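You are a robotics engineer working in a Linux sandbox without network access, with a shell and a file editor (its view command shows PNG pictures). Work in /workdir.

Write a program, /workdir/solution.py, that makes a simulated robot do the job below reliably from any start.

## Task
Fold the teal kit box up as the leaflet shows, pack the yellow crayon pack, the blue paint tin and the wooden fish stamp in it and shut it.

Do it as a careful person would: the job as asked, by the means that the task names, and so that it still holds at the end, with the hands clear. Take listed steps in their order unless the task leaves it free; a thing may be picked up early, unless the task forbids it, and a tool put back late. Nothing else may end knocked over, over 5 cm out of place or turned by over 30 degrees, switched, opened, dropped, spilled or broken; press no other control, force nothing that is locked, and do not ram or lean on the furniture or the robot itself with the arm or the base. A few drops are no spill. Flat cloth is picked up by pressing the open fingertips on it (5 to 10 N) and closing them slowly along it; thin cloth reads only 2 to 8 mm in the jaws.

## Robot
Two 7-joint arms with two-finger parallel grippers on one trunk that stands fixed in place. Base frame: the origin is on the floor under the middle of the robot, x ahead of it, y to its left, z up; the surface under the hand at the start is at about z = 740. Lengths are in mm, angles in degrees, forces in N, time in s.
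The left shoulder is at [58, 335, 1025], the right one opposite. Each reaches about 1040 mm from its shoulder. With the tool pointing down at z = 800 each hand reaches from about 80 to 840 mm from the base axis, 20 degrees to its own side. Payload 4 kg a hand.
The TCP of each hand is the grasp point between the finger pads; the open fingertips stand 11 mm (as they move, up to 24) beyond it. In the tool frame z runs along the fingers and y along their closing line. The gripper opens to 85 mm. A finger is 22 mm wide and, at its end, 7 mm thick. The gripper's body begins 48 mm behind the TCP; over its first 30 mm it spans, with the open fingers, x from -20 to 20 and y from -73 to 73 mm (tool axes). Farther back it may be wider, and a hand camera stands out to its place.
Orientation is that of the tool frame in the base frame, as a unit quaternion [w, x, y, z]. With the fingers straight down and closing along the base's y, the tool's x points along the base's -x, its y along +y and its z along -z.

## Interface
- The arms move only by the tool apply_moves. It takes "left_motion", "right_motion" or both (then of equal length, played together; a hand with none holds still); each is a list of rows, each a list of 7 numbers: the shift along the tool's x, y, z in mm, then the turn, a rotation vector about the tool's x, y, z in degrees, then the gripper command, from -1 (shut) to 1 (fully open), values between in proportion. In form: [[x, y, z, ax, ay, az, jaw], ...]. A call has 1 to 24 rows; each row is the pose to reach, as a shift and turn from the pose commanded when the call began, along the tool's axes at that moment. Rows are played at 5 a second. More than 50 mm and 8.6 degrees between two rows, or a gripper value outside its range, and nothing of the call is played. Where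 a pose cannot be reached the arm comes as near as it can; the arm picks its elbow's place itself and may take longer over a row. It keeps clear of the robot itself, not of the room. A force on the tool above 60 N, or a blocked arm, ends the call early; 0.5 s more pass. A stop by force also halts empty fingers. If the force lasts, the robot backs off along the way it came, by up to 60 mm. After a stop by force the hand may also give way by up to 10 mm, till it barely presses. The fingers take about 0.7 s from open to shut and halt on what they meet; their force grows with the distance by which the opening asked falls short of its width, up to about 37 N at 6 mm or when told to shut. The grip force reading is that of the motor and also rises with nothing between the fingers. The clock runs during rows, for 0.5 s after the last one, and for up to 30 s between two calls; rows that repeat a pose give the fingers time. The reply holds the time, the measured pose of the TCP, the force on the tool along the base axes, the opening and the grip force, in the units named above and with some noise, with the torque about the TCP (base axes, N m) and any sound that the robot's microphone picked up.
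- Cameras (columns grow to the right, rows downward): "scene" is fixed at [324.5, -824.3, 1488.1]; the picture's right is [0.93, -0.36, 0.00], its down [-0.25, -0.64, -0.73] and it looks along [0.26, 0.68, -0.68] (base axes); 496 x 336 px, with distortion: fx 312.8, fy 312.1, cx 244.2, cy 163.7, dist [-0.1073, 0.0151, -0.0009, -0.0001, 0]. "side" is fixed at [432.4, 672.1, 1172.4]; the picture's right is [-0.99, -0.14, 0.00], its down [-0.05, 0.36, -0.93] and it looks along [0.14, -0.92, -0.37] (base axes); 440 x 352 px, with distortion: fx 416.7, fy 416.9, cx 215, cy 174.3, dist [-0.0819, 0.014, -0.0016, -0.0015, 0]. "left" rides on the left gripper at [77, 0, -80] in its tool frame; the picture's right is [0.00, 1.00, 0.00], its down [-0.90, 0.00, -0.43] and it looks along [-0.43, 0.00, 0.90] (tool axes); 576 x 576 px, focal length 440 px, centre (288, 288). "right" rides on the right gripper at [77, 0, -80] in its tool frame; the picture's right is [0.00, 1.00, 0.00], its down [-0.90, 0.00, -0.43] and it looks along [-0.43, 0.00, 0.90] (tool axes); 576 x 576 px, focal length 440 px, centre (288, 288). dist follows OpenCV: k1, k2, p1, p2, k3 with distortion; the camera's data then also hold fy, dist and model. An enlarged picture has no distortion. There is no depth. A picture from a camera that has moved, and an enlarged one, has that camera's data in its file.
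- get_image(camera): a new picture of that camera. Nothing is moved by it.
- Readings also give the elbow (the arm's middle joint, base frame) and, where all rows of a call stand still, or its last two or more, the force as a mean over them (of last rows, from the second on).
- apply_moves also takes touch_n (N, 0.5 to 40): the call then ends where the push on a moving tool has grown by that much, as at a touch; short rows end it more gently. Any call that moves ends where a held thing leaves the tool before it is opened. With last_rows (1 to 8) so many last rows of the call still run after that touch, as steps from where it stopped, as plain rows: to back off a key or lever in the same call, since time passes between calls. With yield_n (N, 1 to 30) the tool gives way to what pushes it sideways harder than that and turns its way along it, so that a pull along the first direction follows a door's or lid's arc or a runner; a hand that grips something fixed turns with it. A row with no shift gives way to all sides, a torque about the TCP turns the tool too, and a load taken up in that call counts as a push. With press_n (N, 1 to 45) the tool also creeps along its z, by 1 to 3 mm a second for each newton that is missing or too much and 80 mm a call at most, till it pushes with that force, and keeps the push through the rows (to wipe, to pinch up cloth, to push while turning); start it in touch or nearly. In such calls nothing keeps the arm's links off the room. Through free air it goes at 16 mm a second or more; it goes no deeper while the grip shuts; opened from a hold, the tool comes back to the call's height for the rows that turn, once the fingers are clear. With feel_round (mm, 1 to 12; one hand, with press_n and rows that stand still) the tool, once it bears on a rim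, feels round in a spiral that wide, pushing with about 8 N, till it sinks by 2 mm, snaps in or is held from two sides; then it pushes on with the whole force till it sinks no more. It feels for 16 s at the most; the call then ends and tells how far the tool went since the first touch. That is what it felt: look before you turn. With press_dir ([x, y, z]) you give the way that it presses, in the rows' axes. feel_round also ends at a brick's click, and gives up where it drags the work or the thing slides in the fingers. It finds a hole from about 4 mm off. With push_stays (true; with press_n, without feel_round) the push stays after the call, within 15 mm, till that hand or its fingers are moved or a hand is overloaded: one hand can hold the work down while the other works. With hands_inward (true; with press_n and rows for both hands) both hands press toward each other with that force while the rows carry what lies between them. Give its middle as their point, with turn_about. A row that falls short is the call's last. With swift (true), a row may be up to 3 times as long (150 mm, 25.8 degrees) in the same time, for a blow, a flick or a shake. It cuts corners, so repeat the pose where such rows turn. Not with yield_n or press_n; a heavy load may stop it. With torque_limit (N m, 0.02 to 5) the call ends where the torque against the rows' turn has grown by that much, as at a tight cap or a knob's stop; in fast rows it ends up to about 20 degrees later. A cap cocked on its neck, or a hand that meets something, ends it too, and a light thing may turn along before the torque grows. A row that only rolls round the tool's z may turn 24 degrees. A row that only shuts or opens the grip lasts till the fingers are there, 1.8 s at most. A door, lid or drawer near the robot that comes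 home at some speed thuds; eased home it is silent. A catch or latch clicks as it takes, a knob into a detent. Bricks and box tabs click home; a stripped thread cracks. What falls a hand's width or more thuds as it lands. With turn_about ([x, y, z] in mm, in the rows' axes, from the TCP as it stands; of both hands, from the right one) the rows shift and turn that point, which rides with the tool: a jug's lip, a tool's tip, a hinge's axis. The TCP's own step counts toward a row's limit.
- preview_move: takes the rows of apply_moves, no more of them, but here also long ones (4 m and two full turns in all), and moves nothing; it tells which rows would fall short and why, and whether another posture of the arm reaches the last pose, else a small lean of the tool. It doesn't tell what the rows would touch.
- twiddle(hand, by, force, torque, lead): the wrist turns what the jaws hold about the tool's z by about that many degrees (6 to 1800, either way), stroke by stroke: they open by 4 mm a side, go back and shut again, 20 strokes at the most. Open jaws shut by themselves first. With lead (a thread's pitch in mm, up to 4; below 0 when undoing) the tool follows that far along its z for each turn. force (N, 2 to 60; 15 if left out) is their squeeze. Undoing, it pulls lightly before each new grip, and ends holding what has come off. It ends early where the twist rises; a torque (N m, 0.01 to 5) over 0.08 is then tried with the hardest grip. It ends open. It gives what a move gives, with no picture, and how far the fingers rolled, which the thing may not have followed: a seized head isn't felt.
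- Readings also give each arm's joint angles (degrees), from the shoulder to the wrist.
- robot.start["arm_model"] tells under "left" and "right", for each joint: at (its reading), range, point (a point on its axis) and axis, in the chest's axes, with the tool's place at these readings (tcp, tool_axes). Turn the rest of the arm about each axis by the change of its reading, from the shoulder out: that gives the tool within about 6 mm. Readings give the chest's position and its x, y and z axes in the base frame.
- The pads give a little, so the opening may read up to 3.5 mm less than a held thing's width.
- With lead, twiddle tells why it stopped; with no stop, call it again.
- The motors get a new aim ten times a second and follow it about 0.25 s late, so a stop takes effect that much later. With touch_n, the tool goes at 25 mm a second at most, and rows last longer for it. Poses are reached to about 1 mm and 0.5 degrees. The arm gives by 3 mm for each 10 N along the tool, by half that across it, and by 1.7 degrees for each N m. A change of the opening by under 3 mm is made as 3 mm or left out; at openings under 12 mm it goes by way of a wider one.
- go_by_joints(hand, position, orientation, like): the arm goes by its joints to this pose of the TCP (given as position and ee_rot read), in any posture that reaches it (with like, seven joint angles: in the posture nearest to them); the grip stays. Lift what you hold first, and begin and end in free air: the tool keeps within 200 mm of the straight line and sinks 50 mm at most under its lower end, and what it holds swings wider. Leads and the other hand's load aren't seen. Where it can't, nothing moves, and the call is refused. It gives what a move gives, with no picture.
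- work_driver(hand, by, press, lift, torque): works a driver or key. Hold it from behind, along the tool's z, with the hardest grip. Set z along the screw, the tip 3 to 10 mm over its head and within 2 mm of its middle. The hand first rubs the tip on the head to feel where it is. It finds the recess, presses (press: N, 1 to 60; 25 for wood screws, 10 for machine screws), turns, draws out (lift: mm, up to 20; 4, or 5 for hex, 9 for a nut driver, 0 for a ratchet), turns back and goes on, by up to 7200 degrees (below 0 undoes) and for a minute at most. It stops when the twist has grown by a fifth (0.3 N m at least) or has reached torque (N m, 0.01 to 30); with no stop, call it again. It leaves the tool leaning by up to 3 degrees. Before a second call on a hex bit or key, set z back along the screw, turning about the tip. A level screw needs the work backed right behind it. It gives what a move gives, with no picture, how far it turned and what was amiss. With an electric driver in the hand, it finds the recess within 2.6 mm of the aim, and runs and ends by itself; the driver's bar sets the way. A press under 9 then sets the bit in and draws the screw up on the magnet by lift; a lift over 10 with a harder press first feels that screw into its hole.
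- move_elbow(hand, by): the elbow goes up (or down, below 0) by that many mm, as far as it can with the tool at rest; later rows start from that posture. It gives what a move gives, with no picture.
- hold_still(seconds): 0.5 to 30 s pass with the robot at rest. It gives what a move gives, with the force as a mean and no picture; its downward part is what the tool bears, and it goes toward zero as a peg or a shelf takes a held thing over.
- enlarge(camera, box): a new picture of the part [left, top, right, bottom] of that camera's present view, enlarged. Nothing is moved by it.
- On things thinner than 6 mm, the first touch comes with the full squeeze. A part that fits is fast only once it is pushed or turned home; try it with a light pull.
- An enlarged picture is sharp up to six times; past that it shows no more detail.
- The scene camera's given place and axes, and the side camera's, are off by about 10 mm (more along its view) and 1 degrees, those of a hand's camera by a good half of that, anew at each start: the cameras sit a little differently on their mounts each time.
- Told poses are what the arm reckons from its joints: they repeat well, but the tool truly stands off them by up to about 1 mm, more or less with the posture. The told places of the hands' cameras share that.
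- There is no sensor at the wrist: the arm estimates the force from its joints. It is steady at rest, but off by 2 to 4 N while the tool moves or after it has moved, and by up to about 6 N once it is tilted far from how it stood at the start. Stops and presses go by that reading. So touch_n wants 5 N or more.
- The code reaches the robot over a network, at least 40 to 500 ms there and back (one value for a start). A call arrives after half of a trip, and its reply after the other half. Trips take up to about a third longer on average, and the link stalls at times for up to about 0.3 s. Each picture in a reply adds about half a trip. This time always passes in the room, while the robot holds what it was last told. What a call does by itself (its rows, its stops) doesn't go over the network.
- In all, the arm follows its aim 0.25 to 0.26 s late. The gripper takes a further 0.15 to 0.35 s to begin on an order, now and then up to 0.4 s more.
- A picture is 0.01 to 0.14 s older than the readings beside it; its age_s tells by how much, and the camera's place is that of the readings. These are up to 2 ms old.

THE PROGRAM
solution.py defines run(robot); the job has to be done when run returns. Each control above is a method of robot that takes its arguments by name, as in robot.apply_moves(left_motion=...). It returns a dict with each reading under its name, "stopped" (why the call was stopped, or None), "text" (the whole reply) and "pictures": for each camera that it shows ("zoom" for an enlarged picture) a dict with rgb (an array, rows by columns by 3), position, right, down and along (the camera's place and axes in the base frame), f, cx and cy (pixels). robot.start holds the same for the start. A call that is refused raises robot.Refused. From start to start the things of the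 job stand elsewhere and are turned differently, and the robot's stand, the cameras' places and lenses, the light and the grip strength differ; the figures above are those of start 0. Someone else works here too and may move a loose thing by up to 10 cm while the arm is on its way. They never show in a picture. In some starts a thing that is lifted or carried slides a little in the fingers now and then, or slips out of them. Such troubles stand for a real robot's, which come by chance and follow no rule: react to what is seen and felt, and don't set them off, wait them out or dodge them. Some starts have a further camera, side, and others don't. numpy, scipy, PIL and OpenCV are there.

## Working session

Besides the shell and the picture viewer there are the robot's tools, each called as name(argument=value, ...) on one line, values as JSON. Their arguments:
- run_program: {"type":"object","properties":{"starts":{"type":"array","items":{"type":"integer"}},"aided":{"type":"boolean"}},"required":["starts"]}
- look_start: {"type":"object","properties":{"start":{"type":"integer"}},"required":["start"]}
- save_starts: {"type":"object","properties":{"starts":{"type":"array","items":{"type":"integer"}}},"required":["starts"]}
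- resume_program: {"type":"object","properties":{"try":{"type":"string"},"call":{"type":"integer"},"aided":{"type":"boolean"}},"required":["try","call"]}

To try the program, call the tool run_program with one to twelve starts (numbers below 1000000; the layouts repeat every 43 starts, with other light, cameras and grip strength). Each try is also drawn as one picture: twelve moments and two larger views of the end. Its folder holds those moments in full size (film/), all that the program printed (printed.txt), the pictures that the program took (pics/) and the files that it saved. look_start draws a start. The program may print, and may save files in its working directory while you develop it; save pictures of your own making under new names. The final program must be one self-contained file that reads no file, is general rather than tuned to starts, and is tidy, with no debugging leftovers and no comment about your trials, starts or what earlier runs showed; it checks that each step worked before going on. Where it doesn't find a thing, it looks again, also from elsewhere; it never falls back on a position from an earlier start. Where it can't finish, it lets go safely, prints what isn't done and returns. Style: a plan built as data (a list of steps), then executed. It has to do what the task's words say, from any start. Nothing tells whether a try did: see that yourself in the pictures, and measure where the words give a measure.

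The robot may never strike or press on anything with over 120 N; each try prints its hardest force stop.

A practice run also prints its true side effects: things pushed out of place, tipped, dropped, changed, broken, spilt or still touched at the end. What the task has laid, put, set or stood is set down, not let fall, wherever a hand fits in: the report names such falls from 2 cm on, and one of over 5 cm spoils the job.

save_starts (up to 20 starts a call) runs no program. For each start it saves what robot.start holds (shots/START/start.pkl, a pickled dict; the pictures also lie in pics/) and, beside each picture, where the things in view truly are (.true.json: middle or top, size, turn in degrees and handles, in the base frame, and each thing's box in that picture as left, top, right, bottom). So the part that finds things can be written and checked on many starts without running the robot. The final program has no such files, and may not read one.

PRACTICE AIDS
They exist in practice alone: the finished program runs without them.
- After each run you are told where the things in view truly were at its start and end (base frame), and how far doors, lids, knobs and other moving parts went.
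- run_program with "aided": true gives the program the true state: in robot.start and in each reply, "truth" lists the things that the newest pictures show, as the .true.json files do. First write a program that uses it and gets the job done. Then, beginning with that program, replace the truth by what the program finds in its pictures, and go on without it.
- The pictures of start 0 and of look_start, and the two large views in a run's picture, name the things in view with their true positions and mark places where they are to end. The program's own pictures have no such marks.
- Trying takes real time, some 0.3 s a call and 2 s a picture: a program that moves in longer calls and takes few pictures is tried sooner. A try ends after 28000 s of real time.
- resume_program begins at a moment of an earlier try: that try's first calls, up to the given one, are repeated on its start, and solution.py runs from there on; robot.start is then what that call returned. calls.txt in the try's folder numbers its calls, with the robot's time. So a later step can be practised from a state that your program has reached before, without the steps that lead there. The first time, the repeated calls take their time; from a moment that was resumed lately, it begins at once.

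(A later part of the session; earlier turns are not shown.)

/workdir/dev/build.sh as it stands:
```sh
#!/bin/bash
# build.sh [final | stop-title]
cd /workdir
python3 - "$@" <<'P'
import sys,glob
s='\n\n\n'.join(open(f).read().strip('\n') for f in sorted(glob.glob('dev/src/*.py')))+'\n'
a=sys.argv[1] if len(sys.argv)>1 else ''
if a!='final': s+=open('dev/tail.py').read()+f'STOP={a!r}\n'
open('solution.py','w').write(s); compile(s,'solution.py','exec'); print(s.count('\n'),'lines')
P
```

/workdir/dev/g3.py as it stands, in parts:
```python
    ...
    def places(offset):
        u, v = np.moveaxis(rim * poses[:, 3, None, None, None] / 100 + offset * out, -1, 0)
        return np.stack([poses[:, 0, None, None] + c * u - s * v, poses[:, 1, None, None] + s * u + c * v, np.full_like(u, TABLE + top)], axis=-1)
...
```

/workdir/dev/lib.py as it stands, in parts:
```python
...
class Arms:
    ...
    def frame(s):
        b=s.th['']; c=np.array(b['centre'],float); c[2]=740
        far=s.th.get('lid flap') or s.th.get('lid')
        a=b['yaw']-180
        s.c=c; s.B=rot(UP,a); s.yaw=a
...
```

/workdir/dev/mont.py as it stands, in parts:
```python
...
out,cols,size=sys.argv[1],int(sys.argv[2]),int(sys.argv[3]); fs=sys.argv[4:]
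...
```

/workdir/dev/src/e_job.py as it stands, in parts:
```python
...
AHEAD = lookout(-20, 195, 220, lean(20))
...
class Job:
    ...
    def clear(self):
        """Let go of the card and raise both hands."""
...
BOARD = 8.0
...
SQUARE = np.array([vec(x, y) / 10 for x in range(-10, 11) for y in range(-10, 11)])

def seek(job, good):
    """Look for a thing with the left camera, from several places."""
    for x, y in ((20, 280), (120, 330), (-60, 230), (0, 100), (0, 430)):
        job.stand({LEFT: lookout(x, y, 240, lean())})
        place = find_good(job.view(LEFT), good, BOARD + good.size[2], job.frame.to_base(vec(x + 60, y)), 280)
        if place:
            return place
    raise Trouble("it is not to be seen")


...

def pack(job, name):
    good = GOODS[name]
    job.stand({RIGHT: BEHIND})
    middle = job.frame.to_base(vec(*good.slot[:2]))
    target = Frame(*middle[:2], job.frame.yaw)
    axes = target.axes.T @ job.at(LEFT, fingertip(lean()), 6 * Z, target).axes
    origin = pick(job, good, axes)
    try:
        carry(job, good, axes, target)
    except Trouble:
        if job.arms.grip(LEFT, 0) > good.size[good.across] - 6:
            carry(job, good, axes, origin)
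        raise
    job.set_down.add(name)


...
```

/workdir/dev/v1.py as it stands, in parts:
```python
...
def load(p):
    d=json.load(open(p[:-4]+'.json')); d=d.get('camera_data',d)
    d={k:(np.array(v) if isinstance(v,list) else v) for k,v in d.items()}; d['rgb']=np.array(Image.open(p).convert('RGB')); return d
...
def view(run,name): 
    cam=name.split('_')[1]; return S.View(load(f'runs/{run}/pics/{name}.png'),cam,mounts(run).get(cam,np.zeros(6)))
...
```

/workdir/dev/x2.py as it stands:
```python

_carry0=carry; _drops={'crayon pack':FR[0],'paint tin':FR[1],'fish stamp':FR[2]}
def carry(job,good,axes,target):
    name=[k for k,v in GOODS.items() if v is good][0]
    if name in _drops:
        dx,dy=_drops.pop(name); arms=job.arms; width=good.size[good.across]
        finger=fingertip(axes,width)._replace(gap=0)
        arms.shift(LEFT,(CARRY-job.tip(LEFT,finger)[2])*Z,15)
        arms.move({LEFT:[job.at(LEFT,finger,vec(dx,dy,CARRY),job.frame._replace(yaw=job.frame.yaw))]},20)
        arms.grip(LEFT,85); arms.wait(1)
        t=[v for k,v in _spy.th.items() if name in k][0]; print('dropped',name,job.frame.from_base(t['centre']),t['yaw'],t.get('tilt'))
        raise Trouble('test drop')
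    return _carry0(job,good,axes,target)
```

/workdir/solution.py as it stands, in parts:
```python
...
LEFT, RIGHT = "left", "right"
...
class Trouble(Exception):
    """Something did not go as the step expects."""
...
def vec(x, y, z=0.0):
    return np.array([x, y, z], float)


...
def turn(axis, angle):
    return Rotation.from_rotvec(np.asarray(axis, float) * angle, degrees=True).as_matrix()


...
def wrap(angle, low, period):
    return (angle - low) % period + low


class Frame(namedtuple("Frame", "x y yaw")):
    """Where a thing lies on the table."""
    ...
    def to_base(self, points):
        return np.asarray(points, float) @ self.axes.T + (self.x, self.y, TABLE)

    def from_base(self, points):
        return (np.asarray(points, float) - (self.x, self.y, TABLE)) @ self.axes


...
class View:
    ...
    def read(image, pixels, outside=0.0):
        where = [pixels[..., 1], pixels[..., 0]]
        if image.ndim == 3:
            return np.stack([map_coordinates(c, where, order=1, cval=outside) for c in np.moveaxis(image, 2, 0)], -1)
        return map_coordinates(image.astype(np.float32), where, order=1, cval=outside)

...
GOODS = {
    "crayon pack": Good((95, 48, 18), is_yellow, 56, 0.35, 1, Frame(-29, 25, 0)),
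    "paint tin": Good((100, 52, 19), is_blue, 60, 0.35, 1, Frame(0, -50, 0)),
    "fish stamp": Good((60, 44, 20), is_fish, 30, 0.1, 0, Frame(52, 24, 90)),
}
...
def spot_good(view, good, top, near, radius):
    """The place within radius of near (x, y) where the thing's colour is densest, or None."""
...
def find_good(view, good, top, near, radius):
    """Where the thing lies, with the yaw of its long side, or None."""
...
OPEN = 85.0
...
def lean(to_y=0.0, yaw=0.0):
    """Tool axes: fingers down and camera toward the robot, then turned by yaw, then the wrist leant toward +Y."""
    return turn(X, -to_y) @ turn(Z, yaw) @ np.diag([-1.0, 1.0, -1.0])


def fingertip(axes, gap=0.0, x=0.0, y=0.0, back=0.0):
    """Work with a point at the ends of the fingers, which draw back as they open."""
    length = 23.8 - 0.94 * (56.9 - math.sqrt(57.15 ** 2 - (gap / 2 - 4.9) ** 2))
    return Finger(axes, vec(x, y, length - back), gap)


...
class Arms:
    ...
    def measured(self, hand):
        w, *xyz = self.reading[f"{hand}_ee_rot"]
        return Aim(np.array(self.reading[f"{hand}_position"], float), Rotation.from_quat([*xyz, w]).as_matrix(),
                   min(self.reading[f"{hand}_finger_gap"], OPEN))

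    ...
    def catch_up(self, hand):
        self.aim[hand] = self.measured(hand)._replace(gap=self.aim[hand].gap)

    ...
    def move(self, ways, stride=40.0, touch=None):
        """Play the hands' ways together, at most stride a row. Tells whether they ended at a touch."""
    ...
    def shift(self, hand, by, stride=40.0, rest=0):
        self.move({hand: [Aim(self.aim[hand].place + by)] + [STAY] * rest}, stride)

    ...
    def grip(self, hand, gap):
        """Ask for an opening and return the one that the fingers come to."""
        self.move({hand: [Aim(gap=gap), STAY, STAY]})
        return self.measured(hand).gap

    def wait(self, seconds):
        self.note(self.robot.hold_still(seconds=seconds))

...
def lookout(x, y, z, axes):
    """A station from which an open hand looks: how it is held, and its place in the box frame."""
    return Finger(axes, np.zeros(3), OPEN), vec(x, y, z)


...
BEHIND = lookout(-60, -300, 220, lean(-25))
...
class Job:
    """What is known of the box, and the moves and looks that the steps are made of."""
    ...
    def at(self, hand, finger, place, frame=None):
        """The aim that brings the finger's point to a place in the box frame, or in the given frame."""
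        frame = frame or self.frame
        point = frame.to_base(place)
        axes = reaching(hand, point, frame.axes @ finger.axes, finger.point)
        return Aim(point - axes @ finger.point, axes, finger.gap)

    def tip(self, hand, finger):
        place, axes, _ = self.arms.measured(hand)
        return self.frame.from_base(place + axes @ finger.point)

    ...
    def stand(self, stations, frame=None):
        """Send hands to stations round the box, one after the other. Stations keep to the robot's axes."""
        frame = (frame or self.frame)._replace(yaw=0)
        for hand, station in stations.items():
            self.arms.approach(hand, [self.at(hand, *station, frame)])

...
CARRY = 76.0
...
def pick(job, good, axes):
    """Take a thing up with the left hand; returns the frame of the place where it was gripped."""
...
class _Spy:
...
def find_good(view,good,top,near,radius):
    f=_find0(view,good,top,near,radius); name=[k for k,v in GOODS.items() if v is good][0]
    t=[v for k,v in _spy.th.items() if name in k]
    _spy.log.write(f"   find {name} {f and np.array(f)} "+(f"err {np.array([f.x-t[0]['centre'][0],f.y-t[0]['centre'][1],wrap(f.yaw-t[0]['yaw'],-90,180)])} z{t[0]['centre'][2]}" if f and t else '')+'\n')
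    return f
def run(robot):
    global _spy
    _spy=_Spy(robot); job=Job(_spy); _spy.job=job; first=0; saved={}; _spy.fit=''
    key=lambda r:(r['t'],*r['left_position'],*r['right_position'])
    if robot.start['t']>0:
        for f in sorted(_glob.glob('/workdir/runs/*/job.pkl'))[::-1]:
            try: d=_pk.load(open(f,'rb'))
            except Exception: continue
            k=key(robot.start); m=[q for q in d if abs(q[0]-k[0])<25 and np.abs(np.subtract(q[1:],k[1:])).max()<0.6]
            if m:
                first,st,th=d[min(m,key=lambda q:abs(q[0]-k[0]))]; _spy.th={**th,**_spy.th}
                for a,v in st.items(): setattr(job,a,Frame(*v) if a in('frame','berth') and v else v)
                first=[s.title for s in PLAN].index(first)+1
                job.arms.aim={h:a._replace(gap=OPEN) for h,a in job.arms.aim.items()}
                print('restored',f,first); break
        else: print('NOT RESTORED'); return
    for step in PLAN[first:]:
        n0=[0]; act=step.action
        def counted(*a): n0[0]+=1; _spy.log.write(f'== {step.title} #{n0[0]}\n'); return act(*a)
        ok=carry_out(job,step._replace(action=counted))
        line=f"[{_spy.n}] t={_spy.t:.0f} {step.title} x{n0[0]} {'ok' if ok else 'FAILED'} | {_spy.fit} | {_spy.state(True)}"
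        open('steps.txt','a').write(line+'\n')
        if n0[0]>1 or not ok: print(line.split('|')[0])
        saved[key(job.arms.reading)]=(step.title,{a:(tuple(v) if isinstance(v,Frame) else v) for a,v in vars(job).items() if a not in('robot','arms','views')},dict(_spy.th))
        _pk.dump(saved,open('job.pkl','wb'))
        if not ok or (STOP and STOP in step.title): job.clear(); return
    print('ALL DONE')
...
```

```bash
cd /workdir; cat dev/v1.py; cat dev/mont.py; cat runs/059_start12/steps.txt | cut -c1-80 | tail -6; cat runs/059_start14/steps.txt | cut -c1-80 | tail -6; python3 - <<'E'
import glob,json,collections
c=collections.Counter()
for f in glob.glob('shots/*/pics/*scene.true.json'):
    t=json.load(open(f)); t=t['things'] if isinstance(t,dict) else t
    for e in t:
        if 'kit box' not in e['name']: c[(e['name'],tuple(e.get('size',())))]+=1
for k,v in sorted(c.items()): print(k,v)
E
cat > dev/x4.py <<'E'

def run(robot):
    global _spy
    _spy=_Spy(robot); job=Job(_spy); _spy.job=job; _spy.fit=''
    key=lambda r:(r['t'],*r['left_position'],*r['right_position'])
    for f in sorted(_glob.glob('/workdir/runs/*/job.pkl'))[::-1]:
        try: d=_pk.load(open(f,'rb'))
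        except Exception: continue
        k=key(robot.start); m=[q for q in d if abs(q[0]-k[0])<25 and np.abs(np.subtract(q[1:],k[1:])).max()<0.6]
        if m:
            first,st,th=d[min(m,key=lambda q:abs(q[0]-k[0]))]; _spy.th={**th,**_spy.th}
            for a,v in st.items(): setattr(job,a,Frame(*v) if a in('frame','berth') and v else v)
            job.arms.aim={h:a._replace(gap=OPEN) for h,a in job.arms.aim.items()}; break
    job.stand({RIGHT:BEHIND}); arms=job.arms
    for (name,good),(dx,dy) in zip(GOODS.items(),FR):
        axes=lean(); o=pick(job,good,axes); width=good.size[good.across]
        print(name,'from',job.frame.from_base(vec(*o[:2]))[:2])
        finger=fingertip(axes,width)._replace(gap=0)
        arms.shift(LEFT,(CARRY-job.tip(LEFT,finger)[2])*Z,15)
        arms.move({LEFT:[job.at(LEFT,finger,vec(dx,dy,CARRY))]},20)
        arms.grip(LEFT,85); arms.wait(1)
        job.stand({LEFT:lookout(20,100,240,lean())}); job.view(LEFT)
        t=[v for k,v in _spy.th.items() if name in k][0]; print('dropped',name,job.frame.from_base(t['centre']),t['yaw'],t.get('tilt'))
E
dev/build.sh fish; echo "FR=[(-35,96),(35,88),(50,102)]" >> solution.py; cat dev/x4.py >> solution.py
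```

```text
import sys,json,glob; sys.path.insert(0,'.')
import numpy as np, cv2, solution as S
from PIL import Image
def load(p):
    d=json.load(open(p[:-4]+'.json')); d=d.get('camera_data',d)
    d={k:(np.array(v) if isinstance(v,list) else v) for k,v in d.items()}; d['rgb']=np.array(Image.open(p).convert('RGB')); return d
def mounts(run):
    l=[x for x in open(f'runs/{run}/moves.txt') if 'mounts' in x][0].split('mounts')[1]
    r,le=eval(l,{'array':np.array}); return {'right':r,'left':le}
def view(run,name): 
    cam=name.split('_')[1]; return S.View(load(f'runs/{run}/pics/{name}.png'),cam,mounts(run).get(cam,np.zeros(6)))
def overlay(v,frame,angles,col,im=None):
    im=v.picture['rgb'].copy() if im is None else im
    c,_=cv2.findContours(v.silhouette(frame,angles),cv2.RETR_LIST,cv2.CHAIN_APPROX_NONE); cv2.drawContours(im,c,-1,col,1); return im
def pic(run,call):
    import re,os
    calls=[int(re.match(r'\[(\d+)',l).group(1)) for l in open(f'runs/{run}/moves.txt') if ' pic ' in l]
    fs=sorted((os.path.basename(f)[:-4] for f in glob.glob(f'runs/{run}/pics/*.png')),key=lambda n:int(n.split('_')[0]))
    fs=fs[len(fs)-len(calls):]
    return fs[calls.index(call)]
import sys,glob
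from PIL import Image, ImageDraw
# usage: mont.py out cols size files...
out,cols,size=sys.argv[1],int(sys.argv[2]),int(sys.argv[3]); fs=sys.argv[4:]
rot=False
if fs[0]=='-r': rot=True; fs=fs[1:]
ims=[Image.open(f).convert('RGB') for f in fs]
ims=[i.resize((size,int(size*i.height/i.width)),Image.LANCZOS) for i in ims]
if rot: ims=[i.rotate(180) for i in ims]
h=max(i.height for i in ims)
W=Image.new('RGB',(size*cols,h*((len(ims)+cols-1)//cols)))
for k,(i,f) in enumerate(zip(ims,fs)):
    ImageDraw.Draw(i).text((3,3),f.split('/')[-1],fill=(255,255,0))
    W.paste(i,(size*(k%cols),h*(k//cols)))
W.save(out)
[232] t=529 fold the lid's wings and flap up x1 ok | share 0.87 [ 494.6 -110.5  
[253] t=578 raise the back wall x1 ok | share 0.84 [ 495.3 -113.2   -0.4] err[ 1
[276] t=628 pack the crayon pack x1 ok | share 0.81 [ 495.3 -112.9   -0.3] err[1
[299] t=682 pack the paint tin x1 ok | share 0.84 [ 495.1 -113.    -0.4] err[1.1
[322] t=730 pack the fish stamp x1 ok | share 0.85 [ 495.4 -113.    -0.3] err[0.
[350] t=898 shut the lid x1 ok | share 0.86 [ 496.9 -108.1    0.2] err[ 0.9 -0.1
[246] t=585 fold the lid's wings and flap up x1 ok | share 0.84 [524.5 -96.8  -0
[267] t=636 raise the back wall x1 ok | share 0.80 [525.3 -97.5   0.1] err[ 0.3 
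[290] t=689 pack the crayon pack x1 ok | share 0.82 [525.2 -97.4   0.1] err[ 0.2
[313] t=744 pack the paint tin x1 ok | share 0.85 [525.8 -97.7   0. ] err[ 0.8 -
[336] t=797 pack the fish stamp x1 ok | share 0.85 [525.5 -97.3   0.1] err[ 0.5 
[364] t=968 shut the lid x1 ok | share 0.86 [526.3 -94.7   0.3] err[ 0.3 -1.7] 0
('blue paint tin', (100.0, 52.0, 19.0)) 43
('goods board', (130.0, 250.0, 8.0)) 39
('wooden fish stamp', (60.0, 44.0, 20.0)) 43
('yellow crayon pack', (95.0, 48.0, 18.0)) 43
1278 lines
```

resume_program(try="059_start12", call=253, aided=true)

```text
start 12: the program ran to its end; ended at 676 s after 46 calls; force stops 0; side effects: kit paints was dropped, not set down; kit fish was dropped, not set down; kit crayons was dropped, not set down; yellow crayon pack was let fall 7 cm into its place; blue paint tin was let fall 6 cm into its place; wooden fish stamp was let fall 7 cm into its place; picture: runs/062_start12/film.png
truly, at the start (base frame, mm): teal kit box middle [511.0, -103.0, 741.0], turned 177.0 degrees; yellow crayon pack middle [589.0, 227.0, 757.0], turned -92.0 degrees; teal kit box inside top [511.0, -104.0, 743.0], turned 177.0 degrees; blue paint tin middle [504.0, 230.0, 757.0], turned -92.0 degrees; wooden fish stamp middle [421.0, 233.0, 758.0], turned -92.0 degrees; teal kit box right back ear middle [387.0, -219.0, 741.0], turned to 0.0 degrees (shut 90.0, open 0.0); teal kit box right side middle [393.0, -97.0, 741.0], turned to 0.0 degrees (shut 90.0, open 0.0); teal kit box back wall middle [505.0, -226.0, 741.0], turned to -0.0 degrees (shut 90.0, open 0.0); goods board middle [504.0, 230.0, 744.0], turned -92.0 degrees; teal kit box right lid wing middle [391.0, -342.0, 741.0], turned to 0.0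 degrees (shut 90.0, open 0.0); teal kit box lid middle [499.0, -344.0, 741.0], turned to 0.0 degrees (shut 90.0, open 0.0); teal kit box right front ear middle [398.0, 25.0, 741.0], turned to -0.0 degrees (shut 90.0, open 0.0); teal kit box left back ear middle [623.0, -230.0, 741.0], turned to 0.0 degrees (shut 90.0, open 0.0); teal kit box front wall middle [516.0, 21.0, 741.0], turned to -0.0 degrees (shut 90.0, open 0.0); teal kit box left side middle [629.0, -108.0, 741.0], turned to 0.0 degrees (shut 90.0, open 0.0); teal kit box inner wall middle [519.0, 80.0, 741.0], turned to -0.0 degrees (shut 90.0, open 0.0)
truly, at the end (base frame, mm): teal kit box middle [495.0, -113.0, 741.0], turned -180.0 degrees; yellow crayon pack middle [462.0, 31.0, 749.0], turned 180.0 degrees; teal kit box inside top [495.0, -115.0, 743.0], turned -180.0 degrees; blue paint tin middle [534.0, -76.0, 752.0], turned -178.0 degrees; wooden fish stamp middle [600.0, 71.0, 750.0], turned 60.0 degrees; teal kit box lid flap middle [495.0, -409.0, 877.0], turned to 78.6 degrees (shut 90.0, open 0.0); teal kit box right lid wing middle [408.0, -329.0, 833.0], turned to 89.4 degrees (shut 90.0, open 0.0); teal kit box lid middle [495.0, -336.0, 813.0], turned to -2.4 degrees (shut 90.0, open 0.0); teal kit box wall top middle [495.0, -20.0, 795.0], turned to 79.8 degrees (shut 90.0, open 0.0); teal kit box left lid wing middle [581.0, -329.0, 833.0], turned to 92.7 degrees (shut 90.0, open 0.0); teal kit box inner wall middle [495.0, -23.0, 770.0], turned to 99.3 degrees (shut 90.0, open 0.0); teal kit box front wall middle [495.0, -16.0, 768.0], turned to 89.6 degrees (shut 90.0, open 0.0); teal kit box left front ear middle [557.0, -20.0, 769.0], turned to 89.6 degrees (shut 90.0,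 open 0.0); teal kit box left side middle [587.0, -113.0, 768.0], turned to 88.7 degrees (shut 90.0, open 0.0); teal kit box right side middle [403.0, -113.0, 768.0], turned to 90.2 degrees (shut 90.0, open 0.0); teal kit box back wall middle [495.0, -233.0, 755.0], turned to 30.9 degrees (shut 90.0, open 0.0)
truly, parts that move: teal kit box right back ear turns from 90 (shut) to 0 (open) degrees: 0 at the start, 0 to 92.7 on the way, 92.7 at the end; teal kit box right side turns from 90 (shut) to 0 (open) degrees: 0 at the start, 0 to 90.2 on the way, 90.2 at the end; teal kit box back wall turns from 90 (shut) to 0 (open) degrees: -0 at the start, -0 to 31 on the way, 30.9 at the end; teal kit box right lid wing turns from 90 (shut) to 0 (open) degrees: 0 at the start, 0 to 89.4 on the way, 89.4 at the end; teal kit box lid turns from 90 (shut) to 0 (open) degrees: 0 at the start, -2.4 to 0 on the way, -2.4 at the end; teal kit box right front ear turns from 90 (shut) to 0 (open) degrees: -0 at the start, -0 to -0 on the way, -0 at the end; teal kit box left back ear turns from 90 (shut) to 0 (open) degrees: 0 at the start, 0 to 92.1 on the way, 92.1 at the end; teal kit box front wall turns from 90 (shut) to 0 (open) degrees: -0 at the start, -0 to 89.6 on the way, 89.6 at the end
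crayon pack from [ 92.5 339.9]
dropped crayon pack [-34.3 144.    9. ] 180.0 180
paint tin from [  7.4 341.5]
dropped paint tin [38.4 37.4 12. ] -178.0 180
fish stamp from [-76.4 345.3]
dropped fish stamp [103.5 184.8  10. ] 60.0 180
```

```bash
cd /workdir; ls runs/062_start12/pics | tail -3; f=$(ls runs/062_start12/pics/*left.png | tail -1); cp $f dev/m.png; python3 - <<'E'
import glob,json,collections
for f in sorted(glob.glob('shots/*/pics/*scene.true.json'))[:43]:
    t=json.load(open(f)); t=t['things'] if isinstance(t,dict) else t
    if not any(e['name']=='goods board' for e in t): print(f,[(e['name'],e['centre']) for e in t if 'kit box' not in e['name']])
E
```

```text
335_left.png
347_left.json
347_left.png
shots/14/pics/000_scene.true.json [('yellow crayon pack', [646.0, 158.0, 757.0]), ('blue paint tin', [561.0, 165.0, 757.0]), ('wooden fish stamp', [479.0, 171.0, 758.0])]
shots/15/pics/000_scene.true.json [('yellow crayon pack', [764.0, 293.0, 757.0]), ('blue paint tin', [682.0, 273.0, 757.0]), ('wooden fish stamp', [601.0, 253.0, 758.0])]
shots/27/pics/000_scene.true.json [('yellow crayon pack', [601.0, 154.0, 757.0]), ('blue paint tin', [527.0, 196.0, 757.0]), ('wooden fish stamp', [455.0, 237.0, 758.0])]
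shots/42/pics/000_scene.true.json [('yellow crayon pack', [666.0, 189.0, 757.0]), ('blue paint tin', [581.0, 184.0, 757.0]), ('wooden fish stamp', [498.0, 180.0, 758.0])]
```

View /workdir/dev/m.png

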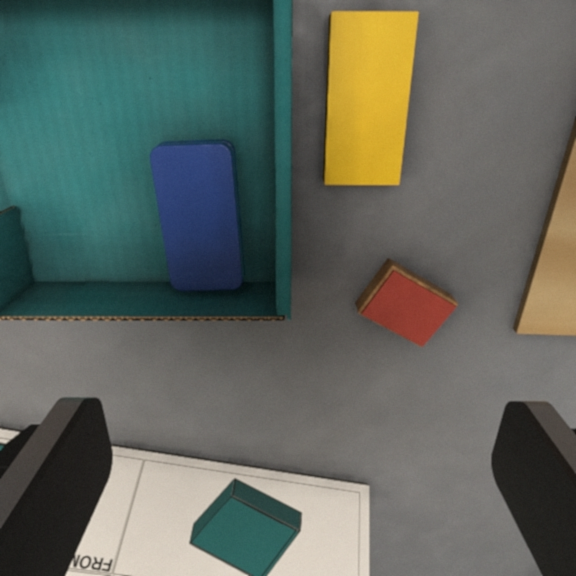

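```bash
cd /workdir; dev/build.sh fish; echo "FR=[(-38,70),(20,116),(55,76)]" >> solution.py; cat dev/x4.py >> solution.py
```

```text
1278 lines
```

resume_program(try="059_start12", call=253, aided=true)

```text
start 12: the program ran to its end; ended at 671 s after 46 calls; force stops 0; side effects: kit crayons was dropped, not set down; kit paints was dropped, not set down; kit fish was dropped, not set down; yellow crayon pack was let fall 7 cm into its place; blue paint tin was let fall 7 cm into its place; wooden fish stamp was let fall 5 cm into its place; picture: runs/063_start12/film.png
truly, at the start (base frame, mm): teal kit box middle [511.0, -103.0, 741.0], turned 177.0 degrees; yellow crayon pack middle [589.0, 227.0, 757.0], turned -92.0 degrees; teal kit box inside top [511.0, -104.0, 743.0], turned 177.0 degrees; blue paint tin middle [504.0, 230.0, 757.0], turned -92.0 degrees; wooden fish stamp middle [421.0, 233.0, 758.0], turned -92.0 degrees; teal kit box right back ear middle [387.0, -219.0, 741.0], turned to 0.0 degrees (shut 90.0, open 0.0); teal kit box right side middle [393.0, -97.0, 741.0], turned to 0.0 degrees (shut 90.0, open 0.0); teal kit box back wall middle [505.0, -226.0, 741.0], turned to -0.0 degrees (shut 90.0, open 0.0); goods board middle [504.0, 230.0, 744.0], turned -92.0 degrees; teal kit box right lid wing middle [391.0, -342.0, 741.0], turned to 0.0 degrees (shut 90.0, open 0.0); teal kit box lid middle [499.0, -344.0, 741.0], turned to 0.0 degrees (shut 90.0, open 0.0); teal kit box right front ear middle [398.0, 25.0, 741.0], turned to -0.0 degrees (shut 90.0, open 0.0); teal kit box left back ear middle [623.0, -230.0, 741.0], turned to 0.0 degrees (shut 90.0, open 0.0); teal kit box front wall middle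 [516.0, 21.0, 741.0], turned to -0.0 degrees (shut 90.0, open 0.0); teal kit box left side middle [629.0, -108.0, 741.0], turned to 0.0 degrees (shut 90.0, open 0.0); teal kit box inner wall middle [519.0, 80.0, 741.0], turned to -0.0 degrees (shut 90.0, open 0.0)
truly, at the end (base frame, mm): teal kit box middle [494.0, -113.0, 741.0], turned -180.0 degrees; yellow crayon pack middle [464.0, -93.0, 752.0], turned -176.0 degrees; teal kit box inside top [494.0, -115.0, 743.0], turned -180.0 degrees; blue paint tin middle [517.0, 71.0, 749.0], turned 174.0 degrees; wooden fish stamp middle [539.0, -45.0, 773.0], turned -92.0 degrees; teal kit box lid flap middle [495.0, -410.0, 877.0], turned to 78.6 degrees (shut 90.0, open 0.0); teal kit box right lid wing middle [407.0, -329.0, 832.0], turned to 89.4 degrees (shut 90.0, open 0.0); teal kit box lid middle [495.0, -336.0, 812.0], turned to -2.4 degrees (shut 90.0, open 0.0); teal kit box wall top middle [494.0, -19.0, 795.0], turned to 79.7 degrees (shut 90.0, open 0.0); teal kit box left lid wing middle [581.0, -329.0, 832.0], turned to 92.7 degrees (shut 90.0, open 0.0); teal kit box inner wall middle [494.0, -23.0, 770.0], turned to 99.4 degrees (shut 90.0, open 0.0); teal kit box front wall middle [494.0, -16.0, 768.0], turned to 89.6 degrees (shut 90.0, open 0.0); teal kit box left front ear middle [557.0, -19.0, 769.0], turned to 89.6 degrees (shut 90.0, open 0.0); teal kit box left side middle [586.0, -113.0, 768.0], turned to 88.7 degrees (shut 90.0, open 0.0); teal kit box right side middle [403.0, -113.0, 768.0], turned to 90.2 degrees (shut 90.0, open 0.0); teal kit box back wall middle [495.0, -232.0, 755.0], turned to 30.8 degrees (shut 90.0, open 0.0)
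truly, parts that move: teal kit box right back ear turns from 90 (shut) to 0 (open) degrees: 0 at the start, 0 to 92.7 on the way, 92.7 at the end; teal kit box right side turns from 90 (shut) to 0 (open) degrees: 0 at the start, 0 to 90.2 on the way, 90.2 at the end; teal kit box back wall turns from 90 (shut) to 0 (open) degrees: -0 at the start, -0 to 31 on the way, 30.8 at the end; teal kit box right lid wing turns from 90 (shut) to 0 (open) degrees: 0 at the start, 0 to 89.4 on the way, 89.4 at the end; teal kit box lid turns from 90 (shut) to 0 (open) degrees: 0 at the start, -2.4 to 0 on the way, -2.4 at the end; teal kit box right front ear turns from 90 (shut) to 0 (open) degrees: -0 at the start, -0 to -0 on the way, -0 at the end; teal kit box left back ear turns from 90 (shut) to 0 (open) degrees: 0 at the start, 0 to 92.1 on the way, 92.1 at the end; teal kit box front wall turns from 90 (shut) to 0 (open) degrees: -0 at the start, -0 to 89.6 on the way, 89.6 at the end
crayon pack from [ 91.7 340. ]
dropped crayon pack [-31.5  20.   12. ] -176.0 180
paint tin from [  7.6 341.3]
dropped paint tin [ 20.5 184.3   9. ] 174.0 180
fish stamp from [-76.3 345.4]
dropped fish stamp [43.2 68.4 33. ] -92.0 66
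```

```bash
cd /workdir; dev/build.sh fish; echo "FR=[(-29,25),(0,68),(50,10)]" >> solution.py; cat dev/x4.py >> solution.py
```

```text
1278 lines
```

resume_program(try="059_start12", call=253, aided=true)

```text
start 12: the program ran to its end; ended at 677 s after 46 calls; force stops 0; side effects: kit fish was dropped, not set down; kit crayons was dropped, not set down; yellow crayon pack was let fall 7 cm into its place; blue paint tin was let fall 4 cm into its place; wooden fish stamp was let fall 7 cm into its place; picture: runs/064_start12/film.png
truly, at the start (base frame, mm): teal kit box middle [511.0, -103.0, 741.0], turned 177.0 degrees; yellow crayon pack middle [589.0, 227.0, 757.0], turned -92.0 degrees; teal kit box inside top [511.0, -104.0, 743.0], turned 177.0 degrees; blue paint tin middle [504.0, 230.0, 757.0], turned -92.0 degrees; wooden fish stamp middle [421.0, 233.0, 758.0], turned -92.0 degrees; teal kit box right back ear middle [387.0, -219.0, 741.0], turned to 0.0 degrees (shut 90.0, open 0.0); teal kit box right side middle [393.0, -97.0, 741.0], turned to 0.0 degrees (shut 90.0, open 0.0); teal kit box back wall middle [505.0, -226.0, 741.0], turned to -0.0 degrees (shut 90.0, open 0.0); goods board middle [504.0, 230.0, 744.0], turned -92.0 degrees; teal kit box right lid wing middle [391.0, -342.0, 741.0], turned to 0.0 degrees (shut 90.0, open 0.0); teal kit box lid middle [499.0, -344.0, 741.0], turned to 0.0 degrees (shut 90.0, open 0.0); teal kit box right front ear middle [398.0, 25.0, 741.0], turned to -0.0 degrees (shut 90.0, open 0.0); teal kit box left back ear middle [623.0, -230.0, 741.0], turned to 0.0 degrees (shut 90.0, open 0.0); teal kit box front wall middle [516.0, 21.0, 741.0], turned to -0.0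 degrees (shut 90.0, open 0.0); teal kit box left side middle [629.0, -108.0, 741.0], turned to 0.0 degrees (shut 90.0, open 0.0); teal kit box inner wall middle [519.0, 80.0, 741.0], turned to -0.0 degrees (shut 90.0, open 0.0)
truly, at the end (base frame, mm): teal kit box middle [494.0, -113.0, 741.0], turned -180.0 degrees; yellow crayon pack middle [466.0, -88.0, 752.0], turned -175.0 degrees; teal kit box inside top [494.0, -115.0, 743.0], turned -180.0 degrees; blue paint tin middle [495.0, -43.0, 780.0], turned -179.0 degrees; wooden fish stamp middle [546.0, -103.0, 753.0], turned -90.0 degrees; teal kit box lid flap middle [495.0, -409.0, 877.0], turned to 78.6 degrees (shut 90.0, open 0.0); teal kit box right lid wing middle [408.0, -329.0, 833.0], turned to 89.4 degrees (shut 90.0, open 0.0); teal kit box lid middle [495.0, -335.0, 812.0], turned to -2.3 degrees (shut 90.0, open 0.0); teal kit box wall top middle [494.0, -19.0, 795.0], turned to 79.6 degrees (shut 90.0, open 0.0); teal kit box left lid wing middle [581.0, -328.0, 833.0], turned to 92.7 degrees (shut 90.0, open 0.0); teal kit box inner wall middle [494.0, -23.0, 770.0], turned to 99.5 degrees (shut 90.0, open 0.0); teal kit box front wall middle [494.0, -16.0, 768.0], turned to 89.6 degrees (shut 90.0, open 0.0); teal kit box left front ear middle [557.0, -19.0, 769.0], turned to 89.6 degrees (shut 90.0, open 0.0); teal kit box left side middle [587.0, -113.0, 768.0], turned to 88.7 degrees (shut 90.0, open 0.0); teal kit box right side middle [403.0, -113.0, 768.0], turned to 90.2 degrees (shut 90.0, open 0.0); teal kit box back wall middle [495.0, -232.0, 755.0], turned to 30.8 degrees (shut 90.0, open 0.0)
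truly, parts that move: teal kit box right back ear turns from 90 (shut) to 0 (open) degrees: 0 at the start, 0 to 92.7 on the way, 92.7 at the end; teal kit box right side turns from 90 (shut) to 0 (open) degrees: 0 at the start, 0 to 90.2 on the way, 90.2 at the end; teal kit box back wall turns from 90 (shut) to 0 (open) degrees: -0 at the start, -0 to 31 on the way, 30.8 at the end; teal kit box right lid wing turns from 90 (shut) to 0 (open) degrees: 0 at the start, 0 to 89.4 on the way, 89.4 at the end; teal kit box lid turns from 90 (shut) to 0 (open) degrees: 0 at the start, -2.4 to 0 on the way, -2.3 at the end; teal kit box right front ear turns from 90 (shut) to 0 (open) degrees: -0 at the start, -0 to -0 on the way, -0 at the end; teal kit box left back ear turns from 90 (shut) to 0 (open) degrees: 0 at the start, 0 to 92.1 on the way, 92.1 at the end; teal kit box front wall turns from 90 (shut) to 0 (open) degrees: -0 at the start, -0 to 89.6 on the way, 89.6 at the end
crayon pack from [ 91.8 340. ]
dropped crayon pack [-28.5  25.   12. ] -175.0 0
paint tin from [  7.7 341.6]
dropped paint tin [-0.8 70.2 40. ] -179.0 61
fish stamp from [-75.9 344.6]
dropped fish stamp [50.6 10.5 13. ] -90.0 0
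```

```bash
cd /workdir; python3 dev/mont.py dev/m.png 2 500 $(ls runs/063_start12/pics/*left.png | tail -1) $(ls runs/064_start12/pics/*left.png | tail -1)
```

```text
(no output)
```

View /workdir/dev/m.png

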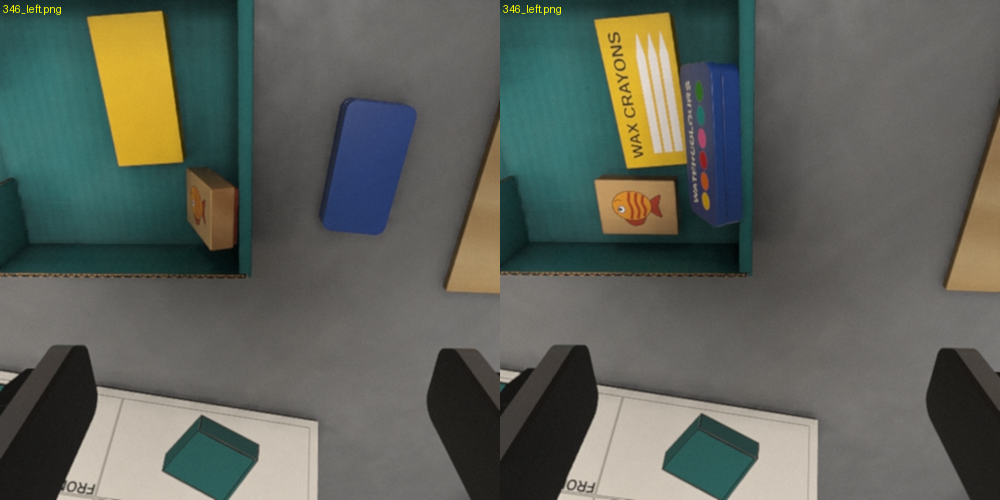

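```bash
cd /workdir/dev; cp src/e_job.py e_job.bak061; python3 - <<'E'
s=open('src/e_job.py').read()
a=s.index('def seek(job, good):'); b=s.index('def pack(job, name):')
new='''def touch_down(job, hand, finger, frame, free, x=0.0):
    """Come down over a place, slowly below the height that should be free; returns the height of the touch."""
    arms = job.arms
    arms.move({hand: [job.at(hand, finger, vec(x, 0, CARRY), frame)]})
    arms.catch_up(hand)
    if not arms.move({hand: [job.at(hand, finger, vec(x, 0, free), frame)]}, 10, touch=12):
        arms.move({hand: [job.at(hand, finger, vec(x, 0, -4), frame)]}, 2, touch=6)
    return job.tip(hand, finger)[2]


def drag(job, place, shift):
    """Draw along what lies at a place, with a finger on its top. In the box, the other hand pins the floor."""
    x, y, _ = job.frame.from_base(vec(*place[:2]))
    hand, finger = LEFT, fingertip(lean())
    if max(abs(x), abs(y)) < 92:
        other, pin, to_y = RIGHT, vec(0, -88), -35
        if y < -20:
            hand, finger, other, pin, to_y = RIGHT, fingertip(lean(-15)), LEFT, vec(-29, 40), 28
        job.stand({LEFT: AHEAD})
        touch_down(job, other, fingertip(lean(to_y)), Frame(*job.frame.to_base(pin)[:2], job.frame.yaw), 30)
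        job.arms.shift(other, -10 * Z, 4)
    touch_down(job, hand, finger, Frame(*place[:2], job.frame.yaw), 34)
    job.arms.shift(hand, shift * (1 + 2 / np.linalg.norm(shift)) - 3 * Z, 3, rest=1)
    job.clear()
    job.stand({RIGHT: BEHIND})


def seek(job, good):
    """Look for a thing with the left camera, from several places. If it leans on a wall, draw it off."""
    top = BOARD + good.size[2]
    for x, y in ((20, 280), (120, 330), (-60, 230), (0, 430), (0, 130), (-60, 40)):
        job.stand({LEFT: lookout(x, y, 240, lean())})
        place = find_good(job.view(LEFT), good, top, job.frame.to_base(vec(x + 60, y)), 280)
        if place:
            return place
    spot = spot_good(job.views[LEFT], good, top + 12, job.frame, 150)
    if spot is None:
        raise Trouble("it is not to be seen")
    out = vec(*(spot - job.frame[:2]))
    drag(job, spot, out / np.linalg.norm(out) * math.copysign(25, np.abs(out @ job.frame.axes).max() - 92))
    raise Trouble("it did not lie flat")


def grasp_frame(good, place):
    """The frame in which the hand, unturned, has its fingers on the sides by which the thing is gripped."""
    return place._replace(yaw=wrap(place.yaw + 90 * (1 - good.across), -10, 180))


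def covered(points, size, frame):
    return (np.abs(frame.from_base(points)[..., :2]) * 2 < size[:2]).all(axis=-1).sum()


def obstacles(job, good, place):
    """The size and place of what a finger may meet round a thing: the box's walls, and goods that it is not on."""
    found = [(other.size, find_good(job.views[LEFT], other, BOARD + other.size[2], place, 125))
             for other in GOODS.values() if other is not good]
    walls = [((36, 200), Frame(*job.frame.to_base(92 * turn(Z, yaw) @ X)[:2], job.frame.yaw + yaw))
             for yaw in (0, 90, 180, 270)]
    return walls + [(size, frame) for size, frame in found if frame and not covered(vec(*place[:2]), size, frame)]


def way_out(good, grasp, others, room):
    """The least shift in the grasp frame that leaves so much room for each finger, short enough to stay on the board."""
    length, width = good.size[1 - good.across] / 2, good.size[good.across] / 2
    needed = np.vstack([SQUARE * (14, width + room, 0), SQUARE * (length - 3, width - 3, 0)])
    shifts = sorted(SQUARE * (length - 5, width - 5, 0), key=np.linalg.norm)
    return min(shifts, key=lambda shift: sum(covered(grasp.to_base(needed + shift), *other) for other in others))


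def draw_clear(job, good, grasp):
    """If there is no room for a finger beside a thing, draw it away. Tells whether that was needed."""
    others = obstacles(job, good, grasp)
    if not way_out(good, grasp, others, 19).any():
        return False
    drag(job, grasp, grasp.axes @ max((way_out(good, grasp, others, room) for room in (19, 22, 25)), key=np.linalg.norm))
    return True


def pick(job, good, axes):
    """Take a thing up with the left hand; returns the frame of the place where it was gripped."""
    arms, width = job.arms, good.size[good.across]
    finger = fingertip(axes, width + 18)
    place = seek(job, good)
    for _ in range(8):
        grasp = grasp_frame(good, place)
        arms.move({LEFT: [job.at(LEFT, finger, 110 * Z, grasp)._replace(gap=OPEN)]})
        seen = find_good(job.view(LEFT), good, BOARD + good.size[2], place, 130)
        settled = seen and math.dist(seen[:2], place[:2]) < 10
        place = seen or seek(job, good)
        if settled and not draw_clear(job, good, grasp_frame(good, place)):
            break
    grasp = grasp_frame(good, place)
    touch_down(job, LEFT, finger, grasp, BOARD + 8)
    arms.shift(LEFT, 6.5 * Z)
    if abs(arms.grip(LEFT, 0) - width + 1.5) > 4:
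        arms.grip(LEFT, finger.gap)
        raise Trouble("the fingers did not shut on its sides")
    return grasp


def carry(job, good, axes, target):
    """Lift the held thing over the walls, take it to the target frame, set it down there and let go."""
    arms, width = job.arms, good.size[good.across]
    finger = fingertip(axes, width)._replace(gap=0)
    arms.shift(LEFT, (CARRY - job.tip(LEFT, finger)[2]) * Z, 15)
    arms.move({LEFT: [job.at(LEFT, finger, CARRY * Z, target)]}, 20)
    if arms.measured(LEFT).gap < width - 6:
        raise Trouble("it slipped out of the fingers")
    seen = find_good(job.view(LEFT), good, CARRY - 2 + good.size[2], target, 45) or target
    off_middle = target.from_base(vec(*seen[:2]))[0]
    if touch_down(job, LEFT, finger, target, 20, -off_middle if abs(off_middle) > 12 else 0) > 32:
        raise Trouble("its place is not free")
    if arms.measured(LEFT).gap < width - 6:
        raise Trouble("it slipped out of the fingers")
    arms.grip(LEFT, width + 10)
    arms.shift(LEFT, 80 * Z, 15)


'''
open('src/e_job.py','w').write(s[:a]+new+s[b:])
E
cd ..; dev/build.sh fish; echo "FR=[(-29,58),(0,68),(55,76)]" >> solution.py; cat dev/x2.py >> solution.py
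```

```text
1306 lines
```

resume_program(try="059_start12", call=253, aided=true)

```text
start 12: the program ran to its end; ended at 1607 s after 418 calls; force stops 0; side effects: none; picture: runs/065_start12/film.png
truly, at the start (base frame, mm): teal kit box middle [511.0, -103.0, 741.0], turned 177.0 degrees; yellow crayon pack middle [589.0, 227.0, 757.0], turned -92.0 degrees; teal kit box inside top [511.0, -104.0, 743.0], turned 177.0 degrees; blue paint tin middle [504.0, 230.0, 757.0], turned -92.0 degrees; wooden fish stamp middle [421.0, 233.0, 758.0], turned -92.0 degrees; teal kit box right back ear middle [387.0, -219.0, 741.0], turned to 0.0 degrees (shut 90.0, open 0.0); teal kit box right side middle [393.0, -97.0, 741.0], turned to 0.0 degrees (shut 90.0, open 0.0); teal kit box back wall middle [505.0, -226.0, 741.0], turned to -0.0 degrees (shut 90.0, open 0.0); goods board middle [504.0, 230.0, 744.0], turned -92.0 degrees; teal kit box right lid wing middle [391.0, -342.0, 741.0], turned to 0.0 degrees (shut 90.0, open 0.0); teal kit box lid middle [499.0, -344.0, 741.0], turned to 0.0 degrees (shut 90.0, open 0.0); teal kit box right front ear middle [398.0, 25.0, 741.0], turned to -0.0 degrees (shut 90.0, open 0.0); teal kit box left back ear middle [623.0, -230.0, 741.0], turned to 0.0 degrees (shut 90.0, open 0.0); teal kit box front wall middle [516.0, 21.0, 741.0], turned to -0.0 degrees (shut 90.0, open 0.0); teal kit box left side middle [629.0, -108.0, 741.0], turned to 0.0 degrees (shut 90.0, open 0.0); teal kit box inner wall middle [519.0, 80.0, 741.0], turned to -0.0 degrees (shut 90.0, open 0.0)
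truly, at the end (base frame, mm): teal kit box middle [504.0, -104.0, 741.0], turned -178.0 degrees; yellow crayon pack middle [471.0, -148.0, 752.0], turned 164.0 degrees; teal kit box inside top [504.0, -105.0, 743.0], turned -178.0 degrees; blue paint tin middle [513.0, -177.0, 775.0], turned 18.0 degrees; wooden fish stamp middle [558.0, -81.0, 753.0], turned 91.0 degrees; teal kit box wall top middle [500.0, -10.0, 795.0], turned to 80.0 degrees (shut 90.0, open 0.0); goods board middle [504.0, 229.0, 744.0], turned -92.0 degrees; teal kit box inner wall middle [501.0, -14.0, 770.0], turned to 99.1 degrees (shut 90.0, open 0.0); teal kit box front wall middle [500.0, -7.0, 768.0], turned to 89.6 degrees (shut 90.0, open 0.0); teal kit box left side middle [596.0, -101.0, 768.0], turned to 88.7 degrees (shut 90.0, open 0.0); teal kit box right side middle [412.0, -107.0, 768.0], turned to 90.0 degrees (shut 90.0, open 0.0); teal kit box left back ear middle [569.0, -196.0, 769.0], turned to 87.6 degrees (shut 90.0, open 0.0); teal kit box right back ear middle [445.0, -198.0, 768.0], turned to 91.2 degrees (shut 90.0, open 0.0); teal kit box back wall middle [508.0, -227.0, 742.0], turned to 2.1 degrees (shut 90.0, open 0.0); teal kit box left lid wing middle [598.0, -346.0, 764.0], turned to 92.5 degrees (shut 90.0, open 0.0); teal kit box right lid wing middle [425.0, -351.0, 764.0], turned to 89.3 degrees (shut 90.0, open 0.0)
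truly, parts that move: teal kit box right back ear turns from 90 (shut) to 0 (open) degrees: 0 at the start, 0 to 92.7 on the way, 91.2 at the end; teal kit box right side turns from 90 (shut) to 0 (open) degrees: 0 at the start, 0 to 90.2 on the way, 90 at the end; teal kit box back wall turns from 90 (shut) to 0 (open) degrees: -0 at the start, -0 to 31 on the way, 2.1 at the end; teal kit box right lid wing turns from 90 (shut) to 0 (open) degrees: 0 at the start, 0 to 89.4 on the way, 89.3 at the end; teal kit box lid turns from 90 (shut) to 0 (open) degrees: 0 at the start, -2.4 to 0 on the way, -2 at the end; teal kit box right front ear turns from 90 (shut) to 0 (open) degrees: -0 at the start, -0 to 89.6 on the way, 89.6 at the end; teal kit box left back ear turns from 90 (shut) to 0 (open) degrees: 0 at the start, 0 to 92.1 on the way, 87.6 at the end; teal kit box front wall turns from 90 (shut) to 0 (open) degrees: -0 at the start, -0 to 89.6 on the way, 89.6 at the end
restored /workdir/runs/059_start12/job.pkl 10
dropped crayon pack [-27.7  58.   12. ] -179.0 0
pack the crayon pack: test drop
[95] t=787 pack the crayon pack x2 ok 
dropped paint tin [ 2.7 67.3 38. ] -180.0 55
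pack the paint tin: test drop
    [221] 1092 pack:1096>pick:1066>grip:519  l:[39.4 24.1 21.7] F[ 1.5  0.2 -0.1] g0  box[2.8 2. ] 1.0 TEXT['stopped in row 3 (left hand): the held thing left the tool; the commanded pose is now the measured one']
pack the paint tin: the move was stopped: stopped in row 3 (left hand): the held thing left the tool; the commanded pose is now the measured one
[355] t=1470 pack the paint tin x3 ok 
dropped fish stamp [54.7 15.6 13. ] 92.0 180
pack the fish stamp: test drop
[418] t=1606 pack the fish stamp x2 ok
```

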